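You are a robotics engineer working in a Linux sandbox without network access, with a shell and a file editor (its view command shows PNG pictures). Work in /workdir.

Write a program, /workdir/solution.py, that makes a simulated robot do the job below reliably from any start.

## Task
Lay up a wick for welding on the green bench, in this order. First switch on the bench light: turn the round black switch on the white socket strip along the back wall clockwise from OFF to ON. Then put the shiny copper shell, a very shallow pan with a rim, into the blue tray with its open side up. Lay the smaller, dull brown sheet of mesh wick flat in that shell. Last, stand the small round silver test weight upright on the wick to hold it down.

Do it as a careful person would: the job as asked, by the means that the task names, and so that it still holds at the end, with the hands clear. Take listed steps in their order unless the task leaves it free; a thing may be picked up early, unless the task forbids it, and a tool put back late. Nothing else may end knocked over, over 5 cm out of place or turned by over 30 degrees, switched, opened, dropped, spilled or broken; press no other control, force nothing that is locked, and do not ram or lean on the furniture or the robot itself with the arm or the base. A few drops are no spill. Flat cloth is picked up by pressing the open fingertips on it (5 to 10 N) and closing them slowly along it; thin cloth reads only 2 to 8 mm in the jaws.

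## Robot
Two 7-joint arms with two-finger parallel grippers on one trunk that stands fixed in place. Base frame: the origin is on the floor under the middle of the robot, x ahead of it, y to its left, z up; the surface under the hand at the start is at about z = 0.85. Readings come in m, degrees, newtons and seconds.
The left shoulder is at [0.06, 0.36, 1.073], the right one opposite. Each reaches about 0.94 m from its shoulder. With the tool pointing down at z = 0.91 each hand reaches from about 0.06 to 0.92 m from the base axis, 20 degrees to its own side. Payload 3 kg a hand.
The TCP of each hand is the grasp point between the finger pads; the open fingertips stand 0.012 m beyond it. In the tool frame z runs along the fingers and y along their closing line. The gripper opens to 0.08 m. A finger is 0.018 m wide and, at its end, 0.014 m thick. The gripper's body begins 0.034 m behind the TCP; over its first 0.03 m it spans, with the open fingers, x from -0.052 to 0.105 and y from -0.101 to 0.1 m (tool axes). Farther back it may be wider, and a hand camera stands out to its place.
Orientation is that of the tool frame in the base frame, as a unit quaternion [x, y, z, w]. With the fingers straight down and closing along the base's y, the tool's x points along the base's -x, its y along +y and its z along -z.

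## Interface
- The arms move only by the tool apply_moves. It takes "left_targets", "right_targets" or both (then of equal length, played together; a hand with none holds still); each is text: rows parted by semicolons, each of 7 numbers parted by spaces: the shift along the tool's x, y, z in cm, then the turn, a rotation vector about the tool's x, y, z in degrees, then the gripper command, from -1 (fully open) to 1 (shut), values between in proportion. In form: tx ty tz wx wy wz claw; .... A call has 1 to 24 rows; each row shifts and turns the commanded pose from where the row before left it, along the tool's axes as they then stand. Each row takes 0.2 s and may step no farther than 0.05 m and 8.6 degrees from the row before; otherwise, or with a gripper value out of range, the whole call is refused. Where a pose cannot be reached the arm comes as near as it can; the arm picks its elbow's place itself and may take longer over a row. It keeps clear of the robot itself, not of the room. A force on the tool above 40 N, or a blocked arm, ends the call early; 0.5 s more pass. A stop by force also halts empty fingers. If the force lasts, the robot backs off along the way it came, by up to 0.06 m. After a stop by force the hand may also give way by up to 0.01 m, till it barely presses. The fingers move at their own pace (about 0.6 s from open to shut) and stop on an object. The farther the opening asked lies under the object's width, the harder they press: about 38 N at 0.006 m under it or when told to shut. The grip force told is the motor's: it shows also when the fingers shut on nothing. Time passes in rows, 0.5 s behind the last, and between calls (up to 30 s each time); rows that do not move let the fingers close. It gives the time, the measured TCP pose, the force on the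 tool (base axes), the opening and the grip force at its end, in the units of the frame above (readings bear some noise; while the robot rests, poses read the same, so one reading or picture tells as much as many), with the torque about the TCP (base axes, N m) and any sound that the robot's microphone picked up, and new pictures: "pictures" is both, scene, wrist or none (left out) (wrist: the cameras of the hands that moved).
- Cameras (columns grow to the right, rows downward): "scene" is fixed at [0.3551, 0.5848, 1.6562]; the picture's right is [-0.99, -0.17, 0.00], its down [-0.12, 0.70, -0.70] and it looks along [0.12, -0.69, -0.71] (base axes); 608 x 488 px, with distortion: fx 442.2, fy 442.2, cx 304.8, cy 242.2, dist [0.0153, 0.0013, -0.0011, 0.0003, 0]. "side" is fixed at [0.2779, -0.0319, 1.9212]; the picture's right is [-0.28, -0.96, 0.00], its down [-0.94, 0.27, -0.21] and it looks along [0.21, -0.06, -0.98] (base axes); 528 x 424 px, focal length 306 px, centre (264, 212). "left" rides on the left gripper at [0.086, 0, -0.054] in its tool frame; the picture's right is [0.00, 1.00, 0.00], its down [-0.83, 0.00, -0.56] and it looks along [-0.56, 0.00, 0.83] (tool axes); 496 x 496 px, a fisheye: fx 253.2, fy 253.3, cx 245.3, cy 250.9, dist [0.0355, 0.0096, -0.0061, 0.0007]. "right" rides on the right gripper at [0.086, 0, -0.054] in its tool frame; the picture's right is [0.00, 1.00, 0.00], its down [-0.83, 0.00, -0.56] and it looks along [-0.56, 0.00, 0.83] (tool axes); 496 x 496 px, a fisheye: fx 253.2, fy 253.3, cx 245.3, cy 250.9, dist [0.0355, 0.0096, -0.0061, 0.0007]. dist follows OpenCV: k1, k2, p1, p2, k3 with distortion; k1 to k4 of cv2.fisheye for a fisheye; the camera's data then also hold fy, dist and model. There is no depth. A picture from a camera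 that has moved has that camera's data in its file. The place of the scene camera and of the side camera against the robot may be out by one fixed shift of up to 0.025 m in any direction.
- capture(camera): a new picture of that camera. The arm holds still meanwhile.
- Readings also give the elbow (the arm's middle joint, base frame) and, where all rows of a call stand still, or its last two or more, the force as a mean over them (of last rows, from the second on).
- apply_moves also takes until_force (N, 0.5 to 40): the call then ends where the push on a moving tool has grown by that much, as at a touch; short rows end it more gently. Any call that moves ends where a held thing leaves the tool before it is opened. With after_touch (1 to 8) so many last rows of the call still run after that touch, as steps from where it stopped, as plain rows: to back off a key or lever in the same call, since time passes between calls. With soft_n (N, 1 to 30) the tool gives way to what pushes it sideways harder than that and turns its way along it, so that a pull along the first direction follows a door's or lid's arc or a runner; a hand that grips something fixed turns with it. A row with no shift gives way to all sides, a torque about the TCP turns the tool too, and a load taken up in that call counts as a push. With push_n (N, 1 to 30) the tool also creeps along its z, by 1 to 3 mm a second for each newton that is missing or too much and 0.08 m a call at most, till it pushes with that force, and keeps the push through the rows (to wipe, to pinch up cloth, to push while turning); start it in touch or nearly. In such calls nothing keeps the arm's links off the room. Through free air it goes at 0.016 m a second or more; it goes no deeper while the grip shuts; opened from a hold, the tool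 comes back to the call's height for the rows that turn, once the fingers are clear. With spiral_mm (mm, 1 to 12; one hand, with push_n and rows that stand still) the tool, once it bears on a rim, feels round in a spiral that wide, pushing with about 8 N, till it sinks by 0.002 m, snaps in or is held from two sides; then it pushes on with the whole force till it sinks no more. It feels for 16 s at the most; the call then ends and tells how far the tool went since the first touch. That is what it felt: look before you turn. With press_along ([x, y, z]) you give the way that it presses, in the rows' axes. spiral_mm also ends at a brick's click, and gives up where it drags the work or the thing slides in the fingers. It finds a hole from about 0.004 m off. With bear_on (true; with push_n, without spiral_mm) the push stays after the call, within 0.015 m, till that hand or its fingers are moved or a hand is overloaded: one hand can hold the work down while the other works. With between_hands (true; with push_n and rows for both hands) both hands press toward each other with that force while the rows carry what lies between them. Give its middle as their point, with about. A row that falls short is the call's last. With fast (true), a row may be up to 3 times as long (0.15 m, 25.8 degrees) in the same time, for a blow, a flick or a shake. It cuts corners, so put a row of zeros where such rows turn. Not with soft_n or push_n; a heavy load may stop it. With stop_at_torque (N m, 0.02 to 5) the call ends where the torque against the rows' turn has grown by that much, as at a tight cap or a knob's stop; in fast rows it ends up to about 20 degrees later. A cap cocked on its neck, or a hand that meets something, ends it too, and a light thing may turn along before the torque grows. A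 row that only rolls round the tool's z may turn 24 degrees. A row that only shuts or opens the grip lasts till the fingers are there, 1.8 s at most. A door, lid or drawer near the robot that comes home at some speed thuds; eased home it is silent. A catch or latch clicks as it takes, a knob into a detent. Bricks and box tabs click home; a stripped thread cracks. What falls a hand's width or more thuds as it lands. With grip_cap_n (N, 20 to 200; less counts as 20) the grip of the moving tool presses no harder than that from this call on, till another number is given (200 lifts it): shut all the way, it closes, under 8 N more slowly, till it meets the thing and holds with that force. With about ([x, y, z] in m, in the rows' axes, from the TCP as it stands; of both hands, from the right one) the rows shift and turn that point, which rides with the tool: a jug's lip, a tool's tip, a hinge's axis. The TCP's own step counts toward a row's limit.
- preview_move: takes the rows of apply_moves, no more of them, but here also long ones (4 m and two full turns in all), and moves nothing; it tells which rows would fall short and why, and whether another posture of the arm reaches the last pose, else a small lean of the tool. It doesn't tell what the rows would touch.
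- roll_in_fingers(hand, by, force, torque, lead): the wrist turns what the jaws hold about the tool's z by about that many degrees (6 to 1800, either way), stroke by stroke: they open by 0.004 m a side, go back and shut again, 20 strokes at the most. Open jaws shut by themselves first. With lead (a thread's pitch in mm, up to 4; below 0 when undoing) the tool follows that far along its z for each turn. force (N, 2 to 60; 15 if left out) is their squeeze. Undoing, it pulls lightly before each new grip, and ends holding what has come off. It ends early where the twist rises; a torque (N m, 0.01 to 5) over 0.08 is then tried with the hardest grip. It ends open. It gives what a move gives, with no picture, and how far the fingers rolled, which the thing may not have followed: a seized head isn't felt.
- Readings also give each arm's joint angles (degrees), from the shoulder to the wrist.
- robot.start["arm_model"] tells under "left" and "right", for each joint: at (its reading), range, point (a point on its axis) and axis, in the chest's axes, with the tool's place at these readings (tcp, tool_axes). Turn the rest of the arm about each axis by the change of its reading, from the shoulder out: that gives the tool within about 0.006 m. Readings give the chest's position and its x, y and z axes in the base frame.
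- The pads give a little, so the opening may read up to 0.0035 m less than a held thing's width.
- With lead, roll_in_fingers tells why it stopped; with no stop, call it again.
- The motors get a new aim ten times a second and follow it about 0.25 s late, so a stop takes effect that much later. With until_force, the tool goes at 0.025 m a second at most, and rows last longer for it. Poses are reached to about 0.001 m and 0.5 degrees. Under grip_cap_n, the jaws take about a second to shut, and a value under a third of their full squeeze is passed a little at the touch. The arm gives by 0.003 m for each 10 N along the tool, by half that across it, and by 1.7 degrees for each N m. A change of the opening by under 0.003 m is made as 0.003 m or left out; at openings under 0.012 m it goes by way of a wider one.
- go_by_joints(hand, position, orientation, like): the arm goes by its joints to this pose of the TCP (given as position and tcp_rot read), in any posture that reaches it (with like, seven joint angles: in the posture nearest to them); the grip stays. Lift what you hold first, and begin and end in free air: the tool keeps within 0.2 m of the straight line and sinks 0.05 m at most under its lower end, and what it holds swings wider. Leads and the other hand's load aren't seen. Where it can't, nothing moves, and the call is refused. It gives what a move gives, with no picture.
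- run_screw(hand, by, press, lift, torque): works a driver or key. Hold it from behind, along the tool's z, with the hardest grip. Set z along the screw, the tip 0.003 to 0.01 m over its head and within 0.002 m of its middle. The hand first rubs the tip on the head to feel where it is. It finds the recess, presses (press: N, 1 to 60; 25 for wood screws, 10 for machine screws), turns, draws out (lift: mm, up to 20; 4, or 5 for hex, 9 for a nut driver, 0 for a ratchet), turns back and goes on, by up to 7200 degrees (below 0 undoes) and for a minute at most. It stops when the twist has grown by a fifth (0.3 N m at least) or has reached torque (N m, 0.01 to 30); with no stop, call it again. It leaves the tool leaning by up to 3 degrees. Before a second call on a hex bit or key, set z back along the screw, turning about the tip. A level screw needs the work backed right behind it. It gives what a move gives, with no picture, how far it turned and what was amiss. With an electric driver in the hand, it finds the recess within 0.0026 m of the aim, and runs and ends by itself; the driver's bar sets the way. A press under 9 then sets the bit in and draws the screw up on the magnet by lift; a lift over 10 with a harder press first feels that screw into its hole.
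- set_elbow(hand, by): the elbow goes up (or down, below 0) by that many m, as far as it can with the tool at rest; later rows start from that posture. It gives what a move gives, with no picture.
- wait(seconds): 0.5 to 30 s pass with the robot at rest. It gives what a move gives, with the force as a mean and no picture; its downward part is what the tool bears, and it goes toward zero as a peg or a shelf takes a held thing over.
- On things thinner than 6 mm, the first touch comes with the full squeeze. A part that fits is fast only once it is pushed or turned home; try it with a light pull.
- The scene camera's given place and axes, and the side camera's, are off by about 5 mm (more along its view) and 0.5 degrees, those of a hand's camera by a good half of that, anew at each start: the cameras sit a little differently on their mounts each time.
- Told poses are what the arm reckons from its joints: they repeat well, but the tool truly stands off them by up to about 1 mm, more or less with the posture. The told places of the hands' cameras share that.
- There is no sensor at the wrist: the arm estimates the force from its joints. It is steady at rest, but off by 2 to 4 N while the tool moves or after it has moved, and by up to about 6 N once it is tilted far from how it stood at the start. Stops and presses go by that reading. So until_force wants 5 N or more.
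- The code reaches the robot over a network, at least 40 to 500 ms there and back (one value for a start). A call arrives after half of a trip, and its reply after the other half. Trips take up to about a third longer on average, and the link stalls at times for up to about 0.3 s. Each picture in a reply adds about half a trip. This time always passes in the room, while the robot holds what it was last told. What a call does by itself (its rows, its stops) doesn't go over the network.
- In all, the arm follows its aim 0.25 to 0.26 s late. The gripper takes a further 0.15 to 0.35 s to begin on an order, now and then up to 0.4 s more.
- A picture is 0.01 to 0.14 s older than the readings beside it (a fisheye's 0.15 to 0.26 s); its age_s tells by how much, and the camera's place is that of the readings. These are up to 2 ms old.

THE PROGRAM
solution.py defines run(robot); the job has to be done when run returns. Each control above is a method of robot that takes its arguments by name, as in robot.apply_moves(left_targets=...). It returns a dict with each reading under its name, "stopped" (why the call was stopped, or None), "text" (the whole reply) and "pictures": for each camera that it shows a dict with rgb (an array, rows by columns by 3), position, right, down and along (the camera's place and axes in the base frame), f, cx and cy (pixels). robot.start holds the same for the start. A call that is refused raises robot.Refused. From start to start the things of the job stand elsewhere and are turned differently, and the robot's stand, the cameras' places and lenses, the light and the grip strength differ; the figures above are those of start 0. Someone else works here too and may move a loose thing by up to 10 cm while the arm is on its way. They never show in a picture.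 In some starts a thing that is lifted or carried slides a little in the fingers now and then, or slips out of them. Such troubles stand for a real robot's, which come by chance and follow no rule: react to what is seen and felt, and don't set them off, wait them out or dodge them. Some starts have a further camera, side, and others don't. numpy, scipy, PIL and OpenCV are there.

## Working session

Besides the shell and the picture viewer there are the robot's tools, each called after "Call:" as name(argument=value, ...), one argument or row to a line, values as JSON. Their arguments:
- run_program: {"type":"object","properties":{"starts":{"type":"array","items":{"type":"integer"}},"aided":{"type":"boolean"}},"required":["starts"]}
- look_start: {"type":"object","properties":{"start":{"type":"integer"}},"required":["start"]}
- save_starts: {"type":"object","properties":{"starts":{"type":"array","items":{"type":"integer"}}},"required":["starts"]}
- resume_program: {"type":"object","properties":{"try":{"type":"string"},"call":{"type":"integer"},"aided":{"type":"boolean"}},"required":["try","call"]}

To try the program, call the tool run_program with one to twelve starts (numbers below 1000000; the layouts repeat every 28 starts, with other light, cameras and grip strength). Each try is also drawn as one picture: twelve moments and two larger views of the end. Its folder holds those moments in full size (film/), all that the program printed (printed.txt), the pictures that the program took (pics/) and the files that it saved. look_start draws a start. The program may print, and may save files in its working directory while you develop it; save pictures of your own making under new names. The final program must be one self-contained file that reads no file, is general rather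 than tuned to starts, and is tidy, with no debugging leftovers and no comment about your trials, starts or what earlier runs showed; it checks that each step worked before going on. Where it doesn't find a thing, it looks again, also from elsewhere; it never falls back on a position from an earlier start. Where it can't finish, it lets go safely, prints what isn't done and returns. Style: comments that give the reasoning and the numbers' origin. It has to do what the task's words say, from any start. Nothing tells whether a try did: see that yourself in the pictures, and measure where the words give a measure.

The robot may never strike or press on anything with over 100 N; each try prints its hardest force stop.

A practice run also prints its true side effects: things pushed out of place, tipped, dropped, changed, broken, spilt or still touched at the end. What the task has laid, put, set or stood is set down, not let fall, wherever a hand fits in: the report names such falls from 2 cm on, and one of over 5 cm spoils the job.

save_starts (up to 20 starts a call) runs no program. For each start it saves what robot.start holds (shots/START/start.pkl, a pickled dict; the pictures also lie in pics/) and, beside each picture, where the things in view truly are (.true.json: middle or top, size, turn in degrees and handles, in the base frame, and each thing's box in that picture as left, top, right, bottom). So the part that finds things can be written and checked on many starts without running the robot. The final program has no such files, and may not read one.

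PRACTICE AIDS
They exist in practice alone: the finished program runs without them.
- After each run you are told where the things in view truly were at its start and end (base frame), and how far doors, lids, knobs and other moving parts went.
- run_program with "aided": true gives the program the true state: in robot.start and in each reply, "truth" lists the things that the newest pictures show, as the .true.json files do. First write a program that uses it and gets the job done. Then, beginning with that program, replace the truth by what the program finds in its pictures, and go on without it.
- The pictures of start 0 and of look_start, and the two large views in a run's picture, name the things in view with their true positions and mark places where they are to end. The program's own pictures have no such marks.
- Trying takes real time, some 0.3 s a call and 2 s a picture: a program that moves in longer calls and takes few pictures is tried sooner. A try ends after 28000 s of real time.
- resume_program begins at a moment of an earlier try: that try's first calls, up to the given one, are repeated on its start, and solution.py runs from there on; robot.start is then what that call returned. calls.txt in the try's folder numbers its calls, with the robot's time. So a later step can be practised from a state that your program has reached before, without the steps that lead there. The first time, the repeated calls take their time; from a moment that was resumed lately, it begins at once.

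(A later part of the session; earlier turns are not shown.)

```bash
cd /workdir && wc -l src/*.py && cat dev/build.sh && cat src/a_head.py && cat src/g_bench.py
```

```text
   50 src/a_head.py
   86 src/b_view.py
   69 src/c_knob.py
  296 src/d_things.py
  203 src/e_arm.py
   90 src/f_switch.py
  204 src/g_bench.py
  555 src/h_job.py
   16 src/z_collect.py
   30 src/z_dbg.py
 1599 total
cd /workdir; cat src/[a-y]_*.py $1 dev/wrap.py > solution.py; cat src/[a-y]_*.py > dev/prog.py
"""Lay up a wick for welding: light on, shell into the tray, wick into the shell, weight on the wick.

Everything is found with the two wrist cameras. Each thing is measured again right before it is gripped or
covered, and each step is checked in a new picture before the next one begins. Whatever has slipped or been
moved is looked for anew, and the work goes on from the first step that the pictures don't show as done.

Lengths are in metres, angles in degrees, places in the robot's base frame. The sizes of the gripper and the
robot's lags and errors come from its data sheet; the sizes of the things are measured ones.
"""
import itertools
from dataclasses import dataclass, replace

import cv2
import numpy as np
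from scipy import ndimage
from scipy.optimize import least_squares
from scipy.spatial.transform import Rotation

BENCH = 0.850  # height of the bench top
TIP = 0.012  # the fingertips stand this far beyond the TCP
OPEN = 0.080  # full opening of the jaws
UP = np.array([0.0, 0.0, 1.0])


class Trouble(Exception):
    """A step has gone wrong, or can't be done as planned."""


def turn(axis, degrees):
    return Rotation.from_euler(axis, degrees, degrees=True).as_matrix()


def stance(yaw, pitch=90.0, roll=0.0):
    """Tool axes with the fingers `pitch` below the level, heading `yaw`, rolled clockwise by `roll`."""
    return turn("z", yaw) @ turn("y", pitch - 90) @ np.diag([-1.0, 1.0, -1.0]) @ turn("z", roll)


def wrap(value, period=360.0):
    return (value + period / 2) % period - period / 2


def apart(first, second):
    return np.linalg.norm(np.subtract(first, second), axis=-1)


def disc(radius):
    span = np.arange(-int(radius), int(radius) + 1)
    return (np.hypot(*np.meshgrid(span, span)) <= radius).astype(np.uint8)


# ---------------------------------------------------------------------------------------------- the bench

# The spot welder is a fixture of the bench, so it is located from the light switch. Its parts as boxes:
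# name, x from, x to, y from, y to (all from the switch's foot), height above the bench.
WELDER = [("box", -0.381, -0.138, -0.311, -0.089, 0.157), ("power knob", -0.410, -0.380, -0.220, -0.180, 0.080),
          ("feet", -0.381, -0.138, -0.335, -0.062, 0.005), ("base plate", -0.390, -0.140, -0.520, -0.340, 0.050),
          ("head", -0.340, -0.140, -0.500, -0.380, 0.280), ("lever", -0.290, -0.230, -0.510, -0.460, 0.450)]
# The mat, also from the switch: its front and left edge, and as far to the right and back as the hands work.
MAT_LOW, MAT_HIGH = np.array([-0.704, -0.60]), np.array([-0.22, 0.314])
ROOMY = 0.012  # more room than this is worth no detour
CARRY = BENCH + TRAY.height + 0.012  # a load's underside just clears the tray's rim, so that a slip is a short fall


def hand_points(width, load=None):
    """Points on the underside of the gripper and its load, in tool axes, with the jaws at `width`."""
    profile = np.array([(0, TIP), (0.014, TIP), (0.016, -0.008), (0.040, -0.032)])  # outwards and up along a finger
    profile = np.vstack([np.linspace(a, b, 6) for a, b in zip(profile, profile[1:])])
    fingers = [(x, side * (width / 2 + out), z) for x in (-0.010, 0.010) for side in (-1, 1) for out, z in profile]
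    body = [(x, y, -0.034) for x in np.linspace(-0.03, 0.03, 5) for y in np.linspace(-0.101, 0.101, 15)]
    camera = [(x, y, -0.034) for x in (-0.052, 0.045, 0.06, 0.075, 0.09, 0.105) for y in (-0.02, 0, 0.02)]
    return np.array([*fingers, *body, *camera, *(load.outline() @ stance(0) if load else [])])


class Bench:
    """What stands where on the bench, as last seen."""

    def __init__(self, switch):
        self.low, self.high = switch[:2] + MAT_LOW, switch[:2] + MAT_HIGH
        self.welder = [Thing(name, "", x1 - x0, y1 - y0, height,
                             place=np.array([switch[0] + (x0 + x1) / 2, switch[1] + (y0 + y1) / 2, BENCH]))
                       for name, x0, x1, y0, y1, height in WELDER]
        self.things = {}

    def on_mat(self, points, from_welder=0.012):
        inside = np.all((self.low < points[..., :2]) & (points[..., :2] < self.high), axis=-1)
        return inside & np.all([part.outside(points) > from_welder for part in self.welder], axis=0)

    def obstacles(self, *ignored):
        """Everything but the named things, with the tray as its four walls."""
        found = self.welder + [thing for name, thing in self.things.items() if name not in (*ignored, "tray")]
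        tray = self.things["tray"]
        for side in (-1, 1):
            to_end, to_side, _ = (tray.axes * side * (np.array([tray.length, tray.width, 0]) - TRAY_WALL) / 2).T
            found += [replace(tray, length=TRAY_WALL, place=tray.place + to_end),
                      replace(tray, width=TRAY_WALL, place=tray.place + to_side)]
        return found

    def room(self, poses, points, *ignored):
        """The room that tool points have in each of these poses."""
        poses = np.atleast_2d(poses)
        cloud = poses[:, None, :3] + points @ (turn("z", poses[:, 3]) @ stance(0)).transpose(0, 2, 1)
        # The welder is known to a few millimetres only, and its knob must not be brushed.
        return np.min([thing.distance(cloud).min(axis=1) - 0.005 * (thing in self.welder)
                       for thing in self.obstacles(*ignored)], axis=0)

    def ground(self, thing):
        """The height of what a thing would lie on at its place."""
        tray, shell = self.things.get("tray"), self.things.get("shell")
        if tray is None or thing.name == "tray" or tray.outside(thing.place) > 0:
            return BENCH
        if shell is None or thing.name == "shell" or shell.outside(thing.place) > 0:
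            return TRAY_FLOOR
        return TRAY_FLOOR + (STACK if thing.name == "weight" else SHELL.height)

    def note(self, thing):
        """Takes down a thing's new pose. The shell takes the wick along, once that lies in it."""
        shell, wick = self.things.get("shell"), self.things.get("wick")
        laden = thing.name == "shell" and shell and wick and self.in_place(WICK)
        self.things[thing.name] = replace(thing, place=np.append(thing.place[:2], self.ground(thing)))
        if laden:
            turned = wrap(thing.yaw - shell.yaw, 180)
            place = thing.place + turn("z", turned) @ (wick.place - shell.place)
            self.note(replace(wick, place=place, yaw=wick.yaw + turned))

    def in_place(self, kind):
        """Whether a thing, as last seen, is where the job wants it."""
        bases = {SHELL: ("tray", TRAY_WALL), WICK: ("shell", SHELL_RIM + 0.0005), WEIGHT: ("wick", 0.005)}
        thing, (below, margin) = self.things[kind.name], bases[kind]
        return self.things[below].outside(thing.outline()).max() < -margin and not thing.toppled

    def in_tray(self, thing):
        return self.things["tray"].outside(thing.place) < -TRAY_WALL / 2

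    def plates_overlap(self):
        """Whether the wick lies on the shell, by more than could be an error of the pictures."""
        return self.things["shell"].outside(self.things["wick"].outline()).min() < -0.008

    def gaps(self, plate, inside):
        """How far a plate is from the inside or the outside of the tray's wall, and from each other thing."""
        outline = plate.outline()
        others = self.welder + [thing for name, thing in self.things.items() if name not in (plate.name, "tray")]
        depth = self.things["tray"].outside(outline)
        to_wall = -TRAY_WALL - depth.max() if inside else depth.min()
        return np.array([to_wall, *(other.outside(outline).min() for other in others)])

    def leans(self, thing):
        """Whether a plate reaches over one of the tray's walls."""
        depth = self.things["tray"].outside(thing.outline())
        return depth.min() < 0 and depth.max() > -TRAY_WALL

    def find(self, view, kind, near=None, foot=BENCH):
        """Searches a view for a thing. Gives it, or None, and its score.

        The search covers the whole mat, or 12 cm round `near`: more than anyone moves a thing.
        """
        def search(low, high, foot):
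            if kind is WEIGHT:
                return search_weight(view, low, high, foot, lambda points: self.on_mat(points, 0.028), self.on_mat)
            return search_outline(view, kind, low, high, foot, self.on_mat)

        thing, score = search(self.low, self.high, foot) if near is None else search(near - 0.12, near + 0.12, foot)
        if self.ground(thing) != foot:
            thing, score = search(thing.place - 0.02, thing.place + 0.02, self.ground(thing))
        if kind is WEIGHT:  # a weak find from afar gets a closer look
            return (thing if score > (0.4 if near is None else 0.5) else None), score
        thing, sides = fit_outline(view, thing, 0.018 if kind is TRAY else 0.006)
        # A wick's outline fits two sides of the shell, so a true find needs a third.
        seen = score > 0.68 and np.sort(sides)[1] > 0.3
        # The tray is often partly out of view, and the shell in it partly under the wick. For these, two sides at
        # a corner will do, if they run much as before.
        partly = kind is TRAY or kind is SHELL and foot > BENCH and score > 0.6 and view.shows(thing)
        if partly and near is not None and min(sides[:2].max(), sides[2:].max()) > 0.4:
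            seen |= abs(wrap(thing.yaw - self.things[kind.name].yaw, 180)) < 20
        return (thing if seen else None), score

    def update(self, view, kind):
        """Looks for a known thing about where it was. Tells whether it was seen."""
        place = self.things[kind.name].place
        thing, _ = self.find(view, kind, place, place[2])
        if thing:
            self.note(thing)
        return thing is not None

    def confirm(self, view, kind):
        """Measures a thing anew where only part of it may show well. Tells whether it is still there."""
        known, slack = self.things[kind.name], 0.012 if kind is TRAY else 0.006
        if kind is WEIGHT:
            def near(points):
                return apart(points[..., :2], known.place[:2]) < slack

            thing, score = search_weight(view, known.place, known.place, known.place[2], near, self.on_mat)
            seen = score > 0.3
        else:
            thing, sides = fit_outline(view, known, slack)
            seen = sides[:2].max() > 0.25 and sides[2:].max() > 0.1 and apart(thing.place, known.place) < slack
        if seen and not (known.toppled or thing.toppled):  # its outline is good only from straight above
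            self.note(thing)
        return seen

    def update_on_shell(self, view):
        """Looks for the wick on the shell, from close by. Tells whether it is there."""
        shell = self.things["shell"]
        if apart(view.origin, shell.place) > 0.21 or not view.shows(shell):  # a pixel there is 0.8 mm
            return False
        if view.share("copper", 0.2 * shell.place + 0.8 * shell.outline()) < 0.3:  # the shell itself has gone
            return False
        view.hide(self.things["weight"])
        wick, excess = search_on_shell(view, shell)
        seen = excess > 0.04 or not shows_pillars(view, shell)
        if seen:
            self.note(wick)
        return seen

    def update_leaning(self, view, kind):
        """Looks for a plate that has come to lie on the tray's wall, where its outline fits only roughly."""
        tray, other = self.things["tray"], self.things["wick" if kind is SHELL else "shell"]
        thing, score = search_outline(view, kind, tray.place - 0.17, tray.place + 0.17, BENCH + TRAY.height / 2,
                                      lambda points: (abs(tray.outside(points)) < 0.05) & (other.outside(points) > 0))
        seen = score > 0.4 and self.leans(thing)
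        if seen:
            self.note(thing)
        return seen

    def spot(self, view, kind):
        """Looks for a thing that has been handled, and so may lie anyhow. Tells whether it was seen."""
        if self.update(view, kind):
            return True
        on_shell = kind is WICK and self.update_on_shell(view)
        if kind is WEIGHT or on_shell and not self.leans(self.things["wick"]):
            return on_shell
        return self.update_leaning(view, kind) or on_shell

    def route(self, arm, start, end, load):
        """Level poses that take a load from `start` to `end`: clear of everything, and over as little as may be."""
        stops = [start[:3], end[:3], *plan_grid(self.low + 0.03, self.high, 0.05, start[2]).reshape(-1, 3)]
        stops.sort(key=lambda stop: apart(stop, start[:3]) + apart(stop, end[:3]))
        points, below, ways = hand_points(load.span, load), self.obstacles(load.name, "shell"), []
        for stop in stops:  # the hand turns at the stop
            corners = np.array([start, [*stop, start[3]], [*stop, end[3]], end])
            if not all(arm.can_take(corner) for corner in corners[1:3]):
                continue
            poses = np.vstack([np.linspace(a, b, 2 + int(np.linalg.norm((b - a) / [0.016, 0.016, 1, 8])))
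                               for a, b in zip(corners, corners[1:])])
            room = self.room(poses, points, load.name)
            over = sum(np.sum(thing.outside(poses[:, :3]) < load.length / 2) for thing in below)
            if room.min() > 0.002:  # what slips over the tray's wall is the hardest to get back
                ways.append((len(poses) + 3 * over + 1000 * np.maximum(ROOMY - room, 0).sum(), corners))
            if len(ways) == 25:
                break
        if not ways:
            raise Trouble("no clear way across the bench")
        return min(ways, key=lambda way: way[0])[1]
```

```bash
cd /workdir && cat src/h_job.py
```

```text
# ---------------------------------------------------------------------------------------------- the job

SLIDING_JAWS = 0.016  # tips this far apart both fit on the wick, and can still turn it
SQUEEZE = {"shell": 20, "wick": 20, "weight": 40}  # N; the thin parts get the lightest grip there is
GRIP_HEIGHT = {"shell": TIP, "wick": TIP, "weight": 0.020}  # the TCP above the thing's underside
KINDS = {kind.name: kind for kind in (TRAY, SHELL, WICK, WEIGHT)}
LOOKING = BENCH + 0.085  # the TCP's height for a close look, with the fingertips well above the weight
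# A toppled weight is gripped with the hand at the first pitch and let go at the second; each leaves the gripper's
# body 1 cm over the mat. It is then 20 degrees from upright, half of what it rights itself from.
RIGHTING_PITCHES = (68, 138)
# Where the left hand looks over the bench from: x, y, z, yaw. The right hand takes the mirror image.
LOOKOUTS = [(0.38, 0.20, 1.12, 0), (0.29, 0.17, 1.08, 0), (0.33, 0.33, 1.10, 25), (0.47, 0.17, 1.10, -15),
            (0.40, 0.27, 1.22, 50)]
SURE = 0.65  # a glint scores less than this, but so may the weight when it is seen at a slant
ATTEMPTS = 45  # three moves do the job; the rest is for things that slip or are moved


def jaws(span):
    """The opening that a thing this wide is approached with: 7 mm of play on each side, twice the cameras' error."""
    return min(span + 0.014, OPEN)


def as_held(thing, pose):
    """A thing as the load of a hand in this pose. The jaws will centre and square it."""
    along = (thing.place - pose[:3]) @ turn("z", pose[3])[:, 0]
    place = np.array([along, 0, -GRIP_HEIGHT[thing.name]])
    return replace(thing, place=place, yaw=90 * round((thing.yaw - pose[3]) / 90))


def righting_points():
    """What hand and wrist sweep through while they stand the weight up, in the axes of the level hand."""
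    wrist = list(itertools.product((-0.1, 0, 0.1), (-0.12, 0, 0.12), (-0.16, -0.26)))
    points = np.vstack([hand_points(jaws(TOPPLED.width)), wrist])
    return np.vstack([points @ stance(0, pitch).T @ stance(0) for pitch in np.linspace(*RIGHTING_PITCHES, 3)])


class Job:
    """Stacks the things. A `load` is a held thing, with its place and heading in the axes of the level hand.

    Choices go by a `price`, counted like metres of lost room: room round the hand comes first, comfort second.
    """

    def __init__(self, arms, bench):
        self.arms, self.bench = arms, bench
        self.arm, self.step = arms[0], SHELL  # the arm at work, and the thing whose turn it is
        self.aside = []  # places and headings at which the toppled weight can be stood up
        self.homes = {}  # where each thing was taken from the mat, in case it has to go back there
        self.tried = []  # arm and heading of each try since the last that worked, so that others get their turn
        self.open_side_up = False  # whether the inside of the shell has been seen

    # -- getting there

    def other(self, arm):
        return self.arms[arm is self.arms[0]]

    def tries(self, arm, pose):
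        return sum(arm is other and abs(wrap(pose[3] - yaw)) < 30 for other, yaw in self.tried)

    def strain(self, arm, pose):
        return arm.strain(pose, pose[3]) + 0.4 * self.tries(arm, pose)

    def travel(self, arm, pose, width):
        """Brings the empty hand to a pose: straight if that is near and clear, else from above.

        A large turn goes by way of above too, since that gives the arm a fresh posture.
        """
        self.arm, pose = arm, np.append(pose[:3], arm.unwind(pose[3], pose))
        way = np.linspace(arm.pose, pose, 12)
        near = arm.position[2] < 1.05 and apart(arm.position, pose[:3]) < 0.2 and abs(arm.yaw - pose[3]) < 35
        if not (near and all(map(arm.can_take, way)) and self.bench.room(way, hand_points(OPEN)).min() > 0.005):
            for each in self.arms:
                each.rise()
            self.other(arm).park()
            arm.hover(pose, pose[3])
        arm.opening = width
        arm.go(pose)

    def stand_back(self, pose, points, *ignored):
        """The pose up to 6 cm behind this one from which the camera looks straight down past the fingers."""
        for back in (0.06, 0.045, 0.03, 0.015, 0):
            behind = pose - np.append(back * stance(pose[3])[:, 0], 0)
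            room = self.bench.room(np.linspace(pose, behind, 4), points, *ignored).min()
            if room > 0.008 and self.arm.strain(behind, pose[3]) < np.inf:
                break
        return behind

    def faces_floor(self, place, yaw):
        """Whether a hand of this heading would see the weight's top against the floor. It shows up to 7 cm ahead."""
        return not self.bench.on_mat(place - 0.07 * stance(yaw)[:, 0], from_welder=-np.inf)

    def look_at(self, place, height):
        """A view from right above a place, with as little moving as may be. None if there is no room for the hand."""
        points, ways = hand_points(OPEN), []
        for arm, turned, back in itertools.product(self.arms, range(-180, 180, 15), (0.06, 0.03, 0)):
            yaw = arm.yaw + turned
            pose = np.array([*(place - back * stance(yaw)[:, 0])[:2], height, yaw])
            if self.bench.room(pose, points)[0] > 0.008:
                price = 0.3 * self.strain(arm, pose) + (arm is not self.arm) + abs(turned) / 180 - 10 * back
                ways.append((price + self.faces_floor(place, yaw), arm, pose))
        price, arm, pose = min(ways, key=lambda way: way[0], default=(np.inf,) * 3)
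        if price == np.inf:
            return None
        try:
            self.travel(arm, pose, OPEN)
        except Trouble as trouble:
            print("On the way to a close look:", trouble)
            return None
        return arm.bench_view()

    def survey(self, kinds):
        """Finds these things anew from high up, looking from more places for as long as one is missing or in doubt."""
        bench, scores = self.bench, dict.fromkeys(kinds, 0)
        for x, y, height, yaw in LOOKOUTS:
            views = []
            for arm in self.arms:
                arm.rise()
            for arm in sorted(self.arms, key=lambda arm: -arm.sign * arm.position[1]):  # the one in the way first
                arm.opening = OPEN
                try:
                    arm.hover([x, -arm.sign * y], arm.sign * yaw, height)
                except Trouble as trouble:  # then it looks from where it is
                    print("On the way to a lookout:", trouble)
                views.append(arm.bench_view())
            for kind in [kind for kind in kinds if scores[kind] < SURE]:
                for thing, score in sorted((bench.find(view, kind) for view in views), key=lambda find: -find[1]):
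                    if thing and max(score, scores[kind]) < SURE:
                        close = "tray" in bench.things and self.look_at(thing.place, LOOKING + 0.085)
                        thing, score = bench.find(close, kind, thing.place, thing.place[2]) if close else (None, 0)
                    if thing and score > scores[kind]:
                        scores[kind] = score
                        bench.note(thing)
                handled = kind in (SHELL, WICK) and kind.name in bench.things
                if handled and not scores[kind] and any(bench.spot(view, kind) for view in views):
                    scores[kind] = SURE
            if min(scores.values()) >= SURE:
                break
        if not all(scores.values()):
            raise Trouble("not found: " + ", ".join(kind.name for kind in kinds if not scores[kind]))

    # -- taking

    def goes_on_stack(self, thing):
        return thing.name == self.step.name and not thing.toppled

    def goals(self, thing):
        """Places and headings for a thing, each with a price."""
        tray, shell, home = self.bench.things["tray"], self.bench.things["shell"], self.homes[thing.name]
        if thing.name == "shell":  # square to the tray, near its middle
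            return [(tray.place + tray.axes @ [x, y, TRAY_FLOOR - BENCH], tray.yaw + yaw, 0.05 * np.hypot(x, y))
                    for x in (0, -0.02, 0.02, -0.04, 0.04) for y in (0, -0.012, 0.012) for yaw in range(0, 360, 90)]
        if thing.toppled:
            return self.aside
        turns, top = ((0, 180), shell.height) if thing.name == "wick" else (range(0, 360, 15), STACK)
        if self.goes_on_stack(thing):
            return [(shell.place + top * UP, shell.yaw + turned, 0) for turned in turns]
        return [(home.place, home.yaw + turned, 0) for turned in turns]

    def room_to_grip(self, thing, pose):
        """The room that the gripper has round a thing, both open and shut."""
        span = as_held(thing, pose).span
        return self.bench.room(pose, np.vstack([hand_points(span), hand_points(jaws(span))]), thing.name)[0]

    def room_to_lay(self, pose):
        """The room that the gripper has for laying the wick down."""
        return self.bench.room(pose, hand_points(jaws(WICK.width)), "shell", "wick")[0]

    def best_grip(self, thing):
        """The best way to grip a thing, as the room round the gripper, the arm and the pose."""
        if thing.toppled:  # across it, or end to end
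            turns, shifts = range(0, 360, 90), (0, -0.005, 0.005)
        elif thing.name == "weight":
            turns, shifts = range(0, 360, 15), [0]
        else:  # across the short side; off the middle if something is in the way
            turns, shifts = (0, 180), (0, -0.01, 0.01, -0.02, 0.02)
        goals = [(place, heading) for place, heading, price in self.goals(thing) if price == 0]
        ways = []
        for turned, shift in itertools.product(turns, shifts):
            yaw = thing.yaw + turned
            pose = np.append(thing.place + shift * stance(yaw)[:, 0] + GRIP_HEIGHT[thing.name] * UP, yaw)
            room = min(self.room_to_grip(thing, pose), ROOMY)
            blind = thing.name == "weight" and self.faces_floor(thing.place, yaw)
            ends = [np.append(place + shift * stance(heading + turned)[:, 0] + TIP * UP, heading + turned)
                    for place, heading in goals]
            if thing.name == "wick":  # it has one place only, and the hand must fit in there with this grip
                ends = [end for end in ends if self.room_to_lay(end) > 0.003]
            for arm in self.arms:
                onward = [arm.strain(end, end[3]) + abs(arm.unwind(end[3], end) - arm.unwind(yaw, pose)) / 300
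                          for end in ends]
                strain = self.strain(arm, pose) + min(onward, default=np.inf)
                ways.append((0.002 * strain + 0.004 * blind + 0.15 * abs(shift) - room, room, arm, pose))
        price, *way = min(ways, key=lambda way: way[0])
        return way if price < np.inf else (-np.inf, None, None)

    def approach(self, kind, arm, pose):
        """Brings the open jaws round a thing. They come down in stages, and it is measured anew at each."""
        bench, thing = self.bench, self.bench.things[kind.name]
        self.tried.append((arm, pose[3]))
        self.travel(arm, raised(pose, 0.10), jaws(as_held(thing, pose).span))
        for height in (0.04, 0) if kind is WEIGHT else (0.04, 0.008, 0):  # from lower down, its top is seen edge-on
            view, first = arm.bench_view(), height == 0.04
            for other in (TRAY, WEIGHT) if first else ():
                known = bench.things[other.name]
                if other is not kind and view.shows(known) and known.outside(arm.position) < 0.15:
                    bench.update(view, other)
            look = bench.confirm if kind is WEIGHT and (thing.toppled or not first) else bench.update
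            seen, before, thing = look(view, kind), thing, bench.things[kind.name]
            turned = wrap(thing.yaw - before.yaw, 180)
            pose = np.append(thing.place + turn("z", turned) @ (pose[:3] - before.place), pose[3] + turned)
            if (not seen or thing.toppled != before.toppled or abs(turned) > 6 or self.room_to_grip(thing, pose) < 0
                    or apart(thing.place, before.place) > (0.015 if first else 0.007)):
                raise Trouble(f"the {kind.name} isn't where it was seen")
            arm.go(raised(pose, arm.position[2] - pose[2]))
            if first:
                arm.go(raised(pose, height))
            elif height or kind is WEIGHT:
                arm.go(raised(pose, height), step=0.01, until_force=8)
        if kind is not WEIGHT:  # thin things are gripped with the tips on the ground
            if abs(arm.touch_down(pose)) > 0.0025:
                raise Trouble(f"the fingertips didn't reach the ground beside the {kind.name}")
            if not bench.update(arm.bench_view(), kind) or apart(bench.things[kind.name].place, thing.place) > 0.003:
                raise Trouble(f"the {kind.name} isn't between the fingers")
            arm.level_tips()

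    def grip(self, load):
        arm = self.arm
        arm.shut(load.span, SQUEEZE[load.name])
        if not arm.holds(load):
            arm.opening = arm.width  # the tips may stand on it, so they are lifted before they part
            arm.glide(arm.position + 0.006 * UP)
            arm.open(jaws(load.span))
            raise Trouble(f"the jaws didn't close on the {load.name}")
        arm.load = load

    # -- carrying and setting down

    def in_room(self, load):
        """A load as it stands in the room."""
        arm = self.arm
        return replace(load, place=arm.position + turn("z", arm.yaw) @ load.place, yaw=arm.yaw + load.yaw)

    def view_past(self, load):
        """A view of what lies under the load."""
        view = self.arm.bench_view()
        view.hide(self.in_room(load))
        return view

    def setting_pose(self, load):
        """The pose in which the load stands where it belongs."""
        arm, points, ways = self.arm, hand_points(jaws(load.span), load), []
        for place, heading, price in self.goals(load):
            yaw = heading - load.yaw
            position = place - turn("z", yaw) @ load.place
            pose = np.append(position, arm.unwind(yaw, position))
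            room = self.bench.room(pose, points, "shell", "wick", load.name)[0]
            # The hand comes to this place twice more, so it is worth some way to keep far from the welder.
            welder = min(min(part.outside(position) for part in self.bench.welder[:2]), 0.15)
            price += 0.002 * arm.strain(position, yaw) + 0.00003 * abs(pose[3] - arm.yaw) - 0.1 * welder
            if room > 0.002 and price < np.inf:
                ways.append((price - min(room, ROOMY) - 0.004 * self.is_over(pose), pose))
        if not ways:
            raise Trouble(f"there is no room to set the {load.name} down")
        return min(ways, key=lambda way: way[0])[1]

    def is_over(self, pose):
        return apart(pose[:2], self.arm.position[:2]) < 0.008 and abs(pose[3] - self.arm.yaw) < 5

    def way_over(self, load, pose):
        """The legs that lift the load and carry it, level and round whatever is in the way, to over a pose."""
< truncated lines 269-288 >
                    raise Trouble(f"the {below.name} isn't where it was seen")
            pose = self.setting_pose(load)
            if self.is_over(pose):
                return pose
            self.carry(self.way_over(load, pose))
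        raise Trouble(f"the {load.name} couldn't be brought over its place")

    def move(self, kind):
        """Takes a thing to its place. If that goes wrong while it is held, it is put back where it lay."""
        room, arm, pose = self.best_grip(self.bench.things[kind.name])
        if room < 0:
            raise Trouble(f"there is no room to get at the {kind.name}")
        self.approach(kind, arm, pose)
        thing = self.bench.things[kind.name]
        if not (self.bench.in_tray(thing) or thing.toppled):
            self.homes[kind.name] = thing
        source, load = arm.pose, as_held(thing, arm.pose)
        legs = self.way_over(load, self.setting_pose(load))
        self.grip(load)
        try:
            self.carry(legs)
            arm.touch_down(self.aim(load))
        except Trouble:
            if arm.load:
                try:
                    self.carry(self.way_over(load, source))
                finally:
                    if arm.load:
                        arm.touch_down(arm.at_height(source[2]))
            raise
        finally:
            self.bench.note(self.in_room(load))
            arm.open(load.span + 0.010)

    # -- putting right what has been dropped

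    def best_slide(self, thing, place, turned):
        """The best way to slide a plate, as the arm and its poses at the start and the end."""
        bench, tray, leans, ways = self.bench, self.bench.things["tray"], self.bench.leans(thing), []
        sight = np.linspace([0.008, 0, TIP], [0.086, 0, -0.054], 20)  # the camera has to see between the tips
        points = np.vstack([hand_points(SLIDING_JAWS), sight])
        # In a tight spot the tips may overhang its edge, but the outline of a leaning plate is too rough for that.
        inset, enough = (0.009, 0.006) if leans else (0.004, ROOMY)
        x_limit, y_limit = np.array([thing.length, thing.width]) / 2 - inset - 0.0005
        for heading, x, y in itertools.product(thing.yaw + np.arange(0, 360, 15), np.linspace(-x_limit, x_limit, 9),
                                               np.linspace(-y_limit, y_limit, 7)):
            touch = thing.axes @ [x, y, thing.height + TIP]
            start = np.append(thing.place + touch, heading)
            end = np.append(np.append(place[:2], thing.place[2]) + turn("z", turned) @ touch, heading + turned)
            if thing.outside(start[:3] + np.outer([-0.015, 0.015], stance(heading)[:, 1])).max() < -inset:
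                room = min(bench.room(np.linspace(start, end, 5), points, "shell", "wick").min(), enough)
                # Leaning inside the tray, it follows the tips best if they are near the wall. Leaning outside, it
                # would push the tray if they were. So the touch is as far out from the tray's middle as may be.
                price = 0.2 * np.hypot(x, y) - room - 0.6 * leans * tray.outside(start[:3])
                for arm in self.arms:
                    if room > 0 and arm.can_take([*end[:3], arm.unwind(heading, start) + turned]):
                        strain = self.strain(arm, start) + (arm is not self.arm) + abs(wrap(heading - arm.yaw)) / 180
                        ways.append((price + 0.002 * strain, arm, start, end))
        price, *way = min(ways, key=lambda way: way[0], default=[np.inf])
        if price == np.inf:
            raise Trouble(f"there is no room to slide the {thing.name}")
        return way

    def slide(self, thing, place, yaw):
        """Slides a plate to a place and heading, under both fingertips."""
        bench, turned = self.bench, wrap(yaw - thing.yaw, 180)
        step = 0.0015 if bench.leans(thing) else 0.004  # off a wall, slowly enough for the tips to sink with it
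        arm, start, end = self.best_slide(thing, place, turned)
        self.tried.append((arm, start[3]))
        self.travel(arm, raised(start, LOOKING - start[2]), SLIDING_JAWS)
        arm.go(raised(start, 0.035), until_force=8)
        bench.update(arm.bench_view(), KINDS[thing.name])
        if apart(bench.things[thing.name].place, thing.place) > 0.02:
            raise Trouble(f"the {thing.name} isn't where it was seen")
        arm.touch_down(start)
        between = arm.position + plan_grid((-0.008, -0.004), (0.008, 0.004), 0.002, TIP) @ arm.axes.T
        if arm.bench_view().share("copper", between) < 0.3:  # bare tips would take the tray along
            raise Trouble(f"the {thing.name} isn't under the fingertips")
        # The push builds up in three still rows. The pads then grip the plate better than the ground does.
        arm.follow([(arm.pose, step)] * 3 + [(arm.pose + (end - start), step)], push_n=4)
        bench.note(replace(thing, place=place, yaw=thing.yaw + turned))

    def slide_goal(self, thing, merit):
        """The place and heading that a plate is best slid to, or None. `merit` is the room gained there."""
        bench, inside, goals = self.bench, self.bench.in_tray(thing), []
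        least = np.minimum(bench.gaps(thing, inside), 0.002) - 0.001  # it may stay as near to a thing as it is now
        turns = range(-90, 91, 30) if inside and not bench.leans(thing) else [0]
        for length, heading, turned in itertools.product(np.arange(0.01, 0.14, 0.02), range(0, 360, 15), turns):
            shift = length * turn("z", heading)[:, 0]
            way = (replace(thing, place=thing.place + share * shift, yaw=thing.yaw + share * turned)
                   for share in np.linspace(1, 0.1, 10))
            end = next(way)
            free = bench.on_mat(end.outline()).all() and bench.gaps(end, inside).min() > 0.007
            worth = free and all(np.all(bench.gaps(plate, inside) > least) for plate in way) and merit(end)
            if worth > 0.005:
                goals.append((0.05 * length + abs(turned) / 30000 - worth, (end.place, end.yaw)))
        return min(goals, key=lambda goal: goal[0], default=[None])[-1]

    def righting_pose(self, arm, weight, spare=0.0):
        """The grip from which an arm can stand the toppled weight up, or None. The camera has to be over its knob."""
        pose = np.append(weight.place - 0.002 * weight.axes[:, 0] + GRIP_HEIGHT["weight"] * UP, weight.yaw + 180)
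        # The arm can lean the hand any way at middling reach, except back to itself or toward the other shoulder.
        wrist = weight.place - 0.2 * weight.axes[:, 0]
        twist = wrap(arm.sign * (pose[3] - arm.bearing(pose)))
        able = (-70 < twist < 130 and 0.42 + spare < arm.reach(pose) < 0.63 - spare
                and min(wrist[0] - 0.15, self.other(arm).reach(wrist) - 0.26) > spare)
        return pose if able and self.bench.room(pose, righting_points(), "weight")[0] > 0.006 + spare else None

    def lay_aside(self, weight):
        """Lays the toppled weight a hand's width away, or as near to that as it can be stood up."""
        places = plan_grid(self.bench.low + 0.06, self.bench.high - 0.03, 0.03, BENCH).reshape(-1, 3)
        places = sorted(places[self.bench.on_mat(places)], key=lambda place: abs(apart(place, weight.place) - 0.1))
        spots = ((arm, replace(weight, place=place, yaw=arm.bearing(place) + 180 + arm.sign * twist))
                 for place in places for arm in self.arms for twist in (-45, 0, 60, 105))
        good = ((spot.place, spot.yaw, 0) for arm, spot in spots if self.righting_pose(arm, spot, 0.015) is not None)
        self.aside = list(itertools.islice(good, 20))
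        if not self.aside:
            raise Trouble("there is no room to stand the weight up")
        self.move(WEIGHT)

    def stand_up(self):
        """Stands the toppled weight up. Where that can't be done or has failed, it first lays it somewhere better."""
        view = self.look_at(self.bench.things["weight"].place, LOOKING)
        if view:
            self.bench.update(view, WEIGHT)
        weight = self.bench.things["weight"]
        if not weight.toppled:
            return
        ways = [(arm, self.righting_pose(arm, weight)) for arm in self.arms]
        ways = [(arm, pose) for arm, pose in ways if pose is not None and self.tries(arm, pose) < 2]
        if not ways:
            return self.lay_aside(weight)
        self.approach(WEIGHT, *ways[0])
        arm, behind = self.arm, GRIP_HEIGHT["weight"] - weight.height / 2  # how far the TCP is from the weight's axis
        pivot, yaw, (first, last) = arm.position - behind * UP, arm.yaw, RIGHTING_PITCHES

        def lean(pitch, lift, **options):
            axes = stance(yaw, pitch)
            arm.glide(pivot + lift * UP - behind * axes[:, 2], axes, **options)
            if apart(arm.axes[:, 2], axes[:, 2]) > np.radians(4):
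                raise Trouble("the hand couldn't lean far enough")

        try:
            lean(first, 0)
            self.grip(replace(weight, yaw=0))
            lean(first, 0.015)
            lean(last, 0.015)
            lean(last, 0.006, step=0.001, until_force=10)  # the rim of its foot touches at a lift of 7 mm
            self.bench.note(replace(WEIGHT, place=pivot))
        finally:
            arm.open(jaws(weight.width))
            arm.glide([*arm.position[:2], LOOKING], stance(yaw), step=0.008)

    # -- checking and deciding

    def review(self, kind):
        """Lifts the hand off a thing, and sees where that has got to and whether the stack has been disturbed."""
        bench, arm = self.bench, self.arm
        if arm.position[2] < LOOKING - 0.005:
            arm.glide(arm.position + 0.02 * UP, step=0.005)
            arm.glide([*arm.position[:2], max(LOOKING, arm.position[2])])
        place = bench.things[kind.name].place
        shell = bench.things["shell"]
        for middle, height in ((place, LOOKING), (place, LOOKING + 0.085), (shell.place, LOOKING)):
            view = self.look_at(middle, height)
            if not view:
                continue
            if not bench.confirm(view, TRAY):
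                bench.update(view, TRAY)
            if kind is not SHELL and not bench.confirm(view, SHELL):
                if view.shows(shell):
                    bench.update(view, SHELL)
                elif shell.outside(place) < 0.06 and middle is place:  # it may have been pushed
                    continue
            if bench.spot(view, kind):
                break
        else:
            view = None
            self.survey([TRAY, kind])
        if kind is WEIGHT and bench.in_place(WICK) and not (view and bench.update_on_shell(view)):
            self.review(WICK)  # the weight may have shifted it
        if kind is SHELL is self.step and view and view.shows(bench.things["shell"]):
            self.open_side_up |= shows_pillars(view, bench.things["shell"])

    def room_over(self, shell):
        """The room that the hand has for laying the wick in a shell."""
        position = shell.place + (shell.height + TIP) * UP
        return min(max(self.room_to_lay([*position, shell.yaw + turned]) for turned in (0, 180)), ROOMY)

    def next_step(self):
        """The first thing that the pictures don't show in its place, or that leaves no room for the next."""
        bench = self.bench
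        step = next((kind for kind in (SHELL, WICK, WEIGHT) if not bench.in_place(kind)), None)
        cramped = step is WICK and not bench.plates_overlap() and self.room_over(bench.things["shell"]) < 0.004
        return SHELL if cramped else step

    def next_action(self):
        """What brings the step nearer: a thing to be moved, with the place and heading if it is to be slid."""
        bench = self.bench
        tray, shell, wick, weight = (bench.things[name] for name in KINDS)
        if self.step is WEIGHT or bench.in_tray(weight):  # what is in the tray too early has to go back first
            return WEIGHT, None
        if self.step is WICK and bench.plates_overlap():
            return WICK, (shell.place, shell.yaw)
        kind = WICK if bench.in_tray(wick) and not bench.plates_overlap() else self.step
        thing = bench.things[kind.name]
        inside = bench.in_tray(thing)
        if bench.leans(thing):  # it lags behind the tips by up to 2 cm as it comes off the wall
            goal = self.slide_goal(thing, lambda plate: min(bench.gaps(plate, inside).min(), 0.02))
        elif kind is SHELL and inside:
            goal = self.slide_goal(thing, self.room_over)
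        elif self.best_grip(thing)[0] < 0.003:
            goal = self.slide_goal(thing, lambda plate: self.best_grip(plate)[0])
        else:
            return kind, None
        if goal is None and kind is WICK and inside:  # the shell has to give way, toward the tray's other end
            away = tray.axes[:, 0] * np.sign((shell.place - wick.place) @ tray.axes[:, 0])
            edge = min(shell.outline() @ away)
            kind, goal = SHELL, self.slide_goal(shell, lambda plate: min(plate.outline() @ away) - edge)
        if goal is None:
            raise Trouble(f"there is no room to get at the {thing.name}")
        return kind, goal

    def lay_up(self):
        """Works at the first step that isn't done, and looks at the outcome, until all are."""
        self.survey(KINDS.values())
        self.homes = dict(self.bench.things)
        for _ in range(ATTEMPTS):
            self.step = kind = self.next_step()
            if kind is None:
                return
            try:
                kind, goal = self.next_action()
                if goal:
                    self.slide(self.bench.things[kind.name], *goal)
                elif self.bench.things[kind.name].toppled:
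                    self.stand_up()
                else:
                    self.move(kind)
                self.tried = []
            except Trouble as trouble:
                print(f"With the {kind.name}:", trouble)
            self.review(kind)
            if kind is not self.step:
                self.review(self.step)
        raise Trouble("too many tries have gone wrong")


STEPS = ["the light switched on", "the shell in the tray", "the wick in the shell", "the weight upright on the wick"]


def run(robot):
    arms, job = [Arm(robot, "left"), Arm(robot, "right")], None
    try:
        job = Job(arms, Bench(switch_on(arms)))
        job.lay_up()
    except Trouble as trouble:  # whatever was held has been set down and let go by now
        print("Giving up:", trouble)
    for arm in arms:
        try:
            arm.rise()
        except Trouble as trouble:
            print("Clearing the hands:", trouble)
    done = 1 + (SHELL, WICK, WEIGHT, None).index(job.step) if job else 0
    if done > 1 and not job.open_side_up:
        print("In doubt: no picture showed the shell's open side.")
    print("Not done: " + ", ".join(STEPS[done:]) if STEPS[done:] else "Done: " + ", ".join(STEPS))
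```

```bash
cd /workdir && sed -n 262,292p src/h_job.py && cat src/e_arm.py
```

```text
        return min(ways, key=lambda way: way[0])[1]

    def is_over(self, pose):
        return apart(pose[:2], self.arm.position[:2]) < 0.008 and abs(pose[3] - self.arm.yaw) < 5

    def way_over(self, load, pose):
        """The legs that lift the load and carry it, level and round whatever is in the way, to over a pose."""
        start = self.arm.at_height(CARRY - load.place[2])
        corners = self.bench.route(self.arm, start, raised(pose, start[2] - pose[2]), load)
        step = 0.02 if load.name == "weight" else 0.04  # should the weight slip, it mustn't be driven into the tray
        return [(start, 0.015), *((corner, step) for corner in corners)]

    def carry(self, legs):
        stopped = self.arm.follow(legs)
        if stopped:
            raise Trouble(f"the {self.arm.side} hand was stopped on its way: {stopped}")

    def aim(self, load):
        """Measures what the load goes on, and follows it if it has been moved. Gives the setting pose."""
        arm, bench = self.arm, self.bench
        below = TRAY if load.name == "shell" else SHELL
        for _ in range(3):
            if self.goes_on_stack(load) and not bench.confirm(self.view_past(load), below):
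                arm.go(self.stand_back(arm.pose, hand_points(load.span, load), load.name))
                view = self.view_past(load)
                bench.update(view, TRAY)
                if not bench.update(view, below):
                    raise Trouble(f"the {below.name} isn't where it was seen")
            pose = self.setting_pose(load)
            if self.is_over(pose):
                return pose
# ---------------------------------------------------------------------------------------------- the arms

def straight(start, axes, end, end_axes, step):
    """Rows that lead the TCP along a straight line, by `step` a row and within the limit of 8.6 degrees."""
    shift = np.asarray(end) - start
    spin = Rotation.from_matrix(axes.T @ end_axes).as_rotvec(degrees=True)
    count = int(max(np.linalg.norm(shift) / step, np.linalg.norm(spin) / 8)) + 1
    frames = axes @ Rotation.from_rotvec(np.outer(np.arange(count) / count, spin), degrees=True).as_matrix()
    return [[*shift @ frame / count, *spin / count] for frame in frames]


def raised(pose, by):
    return pose + [0, 0, by, 0]


class Arm:
    """One arm with its gripper and wrist camera. A `pose` is x, y, z and yaw of the TCP, with the fingers down."""

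    def __init__(self, robot, side):
        self.robot, self.side = robot, side
        self.sign = 1 if side == "right" else -1  # the left arm's joints count as the mirror image
        self.shoulder = np.array(robot.start["chest position"]) + [0.06, -0.36 * self.sign, 0]
        self.opening, self.load = OPEN, None  # the opening asked for, and the thing in the jaws
        self.mount_error, self.pad_pictures = np.zeros(3), []
        self.tints = None
        self.read(robot.start)
        self.calibrate(robot.start["pictures"][side])

    def read(self, reply):
        self.position = np.array(reply[self.side + "_position"])
        self.axes = Rotation.from_quat(reply[self.side + "_tcp_rot"]).as_matrix()
        self.width, self.squeeze = reply[self.side + "_gripper_width"], reply[self.side + "_gripper_force"]
        return reply

    def call(self, control, **arguments):
        try:
            return self.read(control(**arguments))
        except self.robot.Refused as refusal:
            raise Trouble(f"a move of the {self.side} arm was refused: {refusal}") from None

    def calibrate(self, picture):
        """The camera sits up to 8 mm off its told place. The first pictures with open jaws tell how.

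        They are averaged, so that the pads stand out even if one has something black behind it.
        """
        if self.width > OPEN - 0.0005 and len(self.pad_pictures) < 10:
            view = View(picture)
            self.pad_pictures.append(view.lightness())
            self.mount_error = view.find_mount_error(np.mean(self.pad_pictures, axis=0))

    def picture(self):
        """A picture after a still row: pictures are 0.2 s old, and the arm must have been at rest by then."""
        picture = self.play([[0] * 6], pictures="wrist")["pictures"][self.side]
        self.calibrate(picture)
        return picture

    def view(self):
        picture = self.picture()
        return View(picture, self.mount_error)

    def bench_view(self):
        return BenchView(self.picture(), self)

    def bearing(self, place):
        return np.degrees(np.arctan2(place[1] - self.shoulder[1], place[0] - self.shoulder[0]))

    def reach(self, place):
        return np.hypot(place[0] - self.shoulder[0], place[1] - self.shoulder[1])

    def unwind(self, yaw, place):
        """Of the equal headings of the downward hand, the one in the middle turn of the last joint's range."""
        middle = self.bearing(place) + 45 * self.sign
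        return middle + wrap(yaw - middle)

    def can_take(self, pose):
        reach, bearing = self.reach(pose), self.bearing(pose)
        to_wrist = np.hypot(reach, pose[2] + 0.212 - self.shoulder[2])  # 0.253 with the elbow folded to its end
        return (to_wrist > 0.26 and 0.17 < reach < 0.75  # farther out, the hand can't stay upright
                and self.sign * bearing < 74  # farther across, the trunk is in the way
                and -108 < self.sign * (pose[3] - bearing) < 198)  # the last joint gives from -119 to 209

    def strain(self, place, yaw):
        """How awkward a downward pose is, from 0 to about 1; infinite where the arm can't take it."""
        yaw, reach, bearing = self.unwind(yaw, place), self.reach(place), self.bearing(place)
        if not all(self.can_take([*place[:3], yaw + spare]) for spare in (-5, 5)):
            return np.inf
        folded = 15 * max(0.37 - reach, 0)  # close to the shoulder, the force estimate gets poor
        across = max(self.sign * bearing - 70, 0) / 2
        return abs(yaw - bearing) / 300 + ((reach - 0.47) / 0.4) ** 2 + folded + across

    @property
    def yaw(self):
        return self.unwind(np.degrees(np.arctan2(-self.axes[0, 1], self.axes[1, 1])), self.position)

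    @property
    def pose(self):
        return np.append(self.position, self.yaw)

    def play(self, rows, **options):
        """Plays rows of shift (m) and turn (degrees), 24 to a call, until they end or a call is stopped."""
        claw = 1 - 2 * self.opening / OPEN
        lines = [" ".join(f"{value:.4f}" for value in (*np.multiply(row[:3], 100), *row[3:], claw)) for row in rows]
        for first in range(0, len(lines), 24):
            options[self.side + "_targets"] = "; ".join(lines[first:first + 24])
            reply = self.call(self.robot.apply_moves, **options)
            if reply["stopped"]:
                break
        if self.load and (not self.holds(self.load) or "left the tool" in str(reply["stopped"])):
            name, self.load = self.load.name, None
            raise Trouble(f"the {name} slipped out of the fingers")
        return reply

    def glide(self, position, axes=None, step=0.03, **options):
        rows = straight(self.position, self.axes, position, self.axes if axes is None else axes, step)
        return self.play(rows, **options)

    def jump(self, position, axes, like):
        """Goes through free air by the joints, ending in the posture nearest to `like`."""
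        reply = self.call(self.robot.go_by_joints, hand=self.side, position=list(map(float, position)),
                          orientation=Rotation.from_matrix(axes).as_quat().tolist(), like=list(map(float, like)))
        if reply["stopped"]:
            raise Trouble(f"the {self.side} arm was stopped: {reply['stopped']}")

    def hover(self, place, yaw, height=1.12):
        """Comes over a place, fingers down and elbow up, high above the welder's box."""
        bearing = self.sign * self.bearing(place)
        like = [bearing, -20, 0, 130, 0, 70, bearing - self.sign * self.unwind(yaw, place)]
        self.jump([place[0], place[1], height], stance(yaw), like)

    def rise(self):
        """Lifts the hand to where a move by the joints, which may sink by 5 cm, still clears the welder's box."""
        if self.position[2] < 1.07:
            self.glide([*self.position[:2], 1.10])

    def park(self):
        self.hover(self.shoulder + [0.25, -0.18 * self.sign, 0], -20 * self.sign, 1.22)

    def follow(self, legs, **options):
        """Goes through (pose, step) pairs in one run. Tells whether it was stopped."""
        rows, last, axes = [], self.pose, self.axes
        for pose, step in legs:
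            if apart(pose[:3], last[:3]) > 1e-6:
                rows += straight(last[:3], axes, pose[:3], stance(pose[3]), step)
            else:  # rows that only roll may be longer; a leg of no length is a short rest
                count = int(abs(pose[3] - last[3]) / 20) + 1
                rows += [[0, 0, 0, 0, 0, (last[3] - pose[3]) / count]] * count
            last, axes = pose, stance(pose[3])
        return self.play(rows, **options)["stopped"]

    def go(self, pose, step=0.03, **options):
        """Glides to a pose and makes sure that it got there."""
        pose = np.append(pose[:3], self.yaw + wrap(pose[3] - self.yaw))
        if apart(self.position, pose[:3]) < 0.001 and abs(self.yaw - pose[3]) < 0.6:  # as near as it gets
            return
        for _ in range(2):
            stopped = self.follow([(pose, step)], **options)
            if not stopped and apart(self.position, pose[:3]) < 0.003:
                return
        raise Trouble(f"the {self.side} hand didn't get where it was sent: {stopped}")

    def at_height(self, height):
        """The pose straight above or below the hand."""
        return raised(self.pose, height - self.position[2])

    def touch_down(self, pose):
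        """Lowers the hand till something bears it, gently for the last 4 mm. Gives how far above `pose` that was."""
        pose = np.append(pose[:3], self.yaw + wrap(pose[3] - self.yaw))
        for _ in range(3):  # a stop that comes early may be the force estimate's noise
            height = self.position[2] - pose[2]
            legs = [(raised(pose, height), 0.005), (raised(pose, 0.004), 0.005)] if height > 0.006 else []
            stopped = self.follow([*legs, (raised(pose, -0.004), 0.0007)], until_force=5)
            left = self.position[2] - pose[2]
            if not stopped or left < 0.0015 or height - left < 0.002:
                break
        return left

    def level_tips(self):
        """Touches down anew till both fingertips rest on the ground.

        A slant of 0.2 degrees lets the higher one ride over a thin plate's edge. Pressing is no cure, since the
        pads then catch on the mat as they close.
        """
        pose = self.pose
        for _ in range(10):
            if abs(np.degrees(self.axes[2, 1])) < 0.1:
                return
            self.follow([(raised(pose, 0.005), 0.005)])
            self.touch_down(pose)
            self.play([[0] * 6])

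    def open(self, width=OPEN):
        self.opening, self.load = min(width, OPEN), None
        self.play([[0] * 6])

    def shut(self, width, force):
        """Squeezes something of that width. On nothing, the jaws end plainly narrower."""
        self.opening = max(width - 0.012, 0)
        self.play([[0] * 6], grip_cap_n=force)

    def holds(self, load):
        return self.squeeze > 5 and -0.004 < self.width - load.span < 0.002  # the pads give by up to 3.5 mm
```

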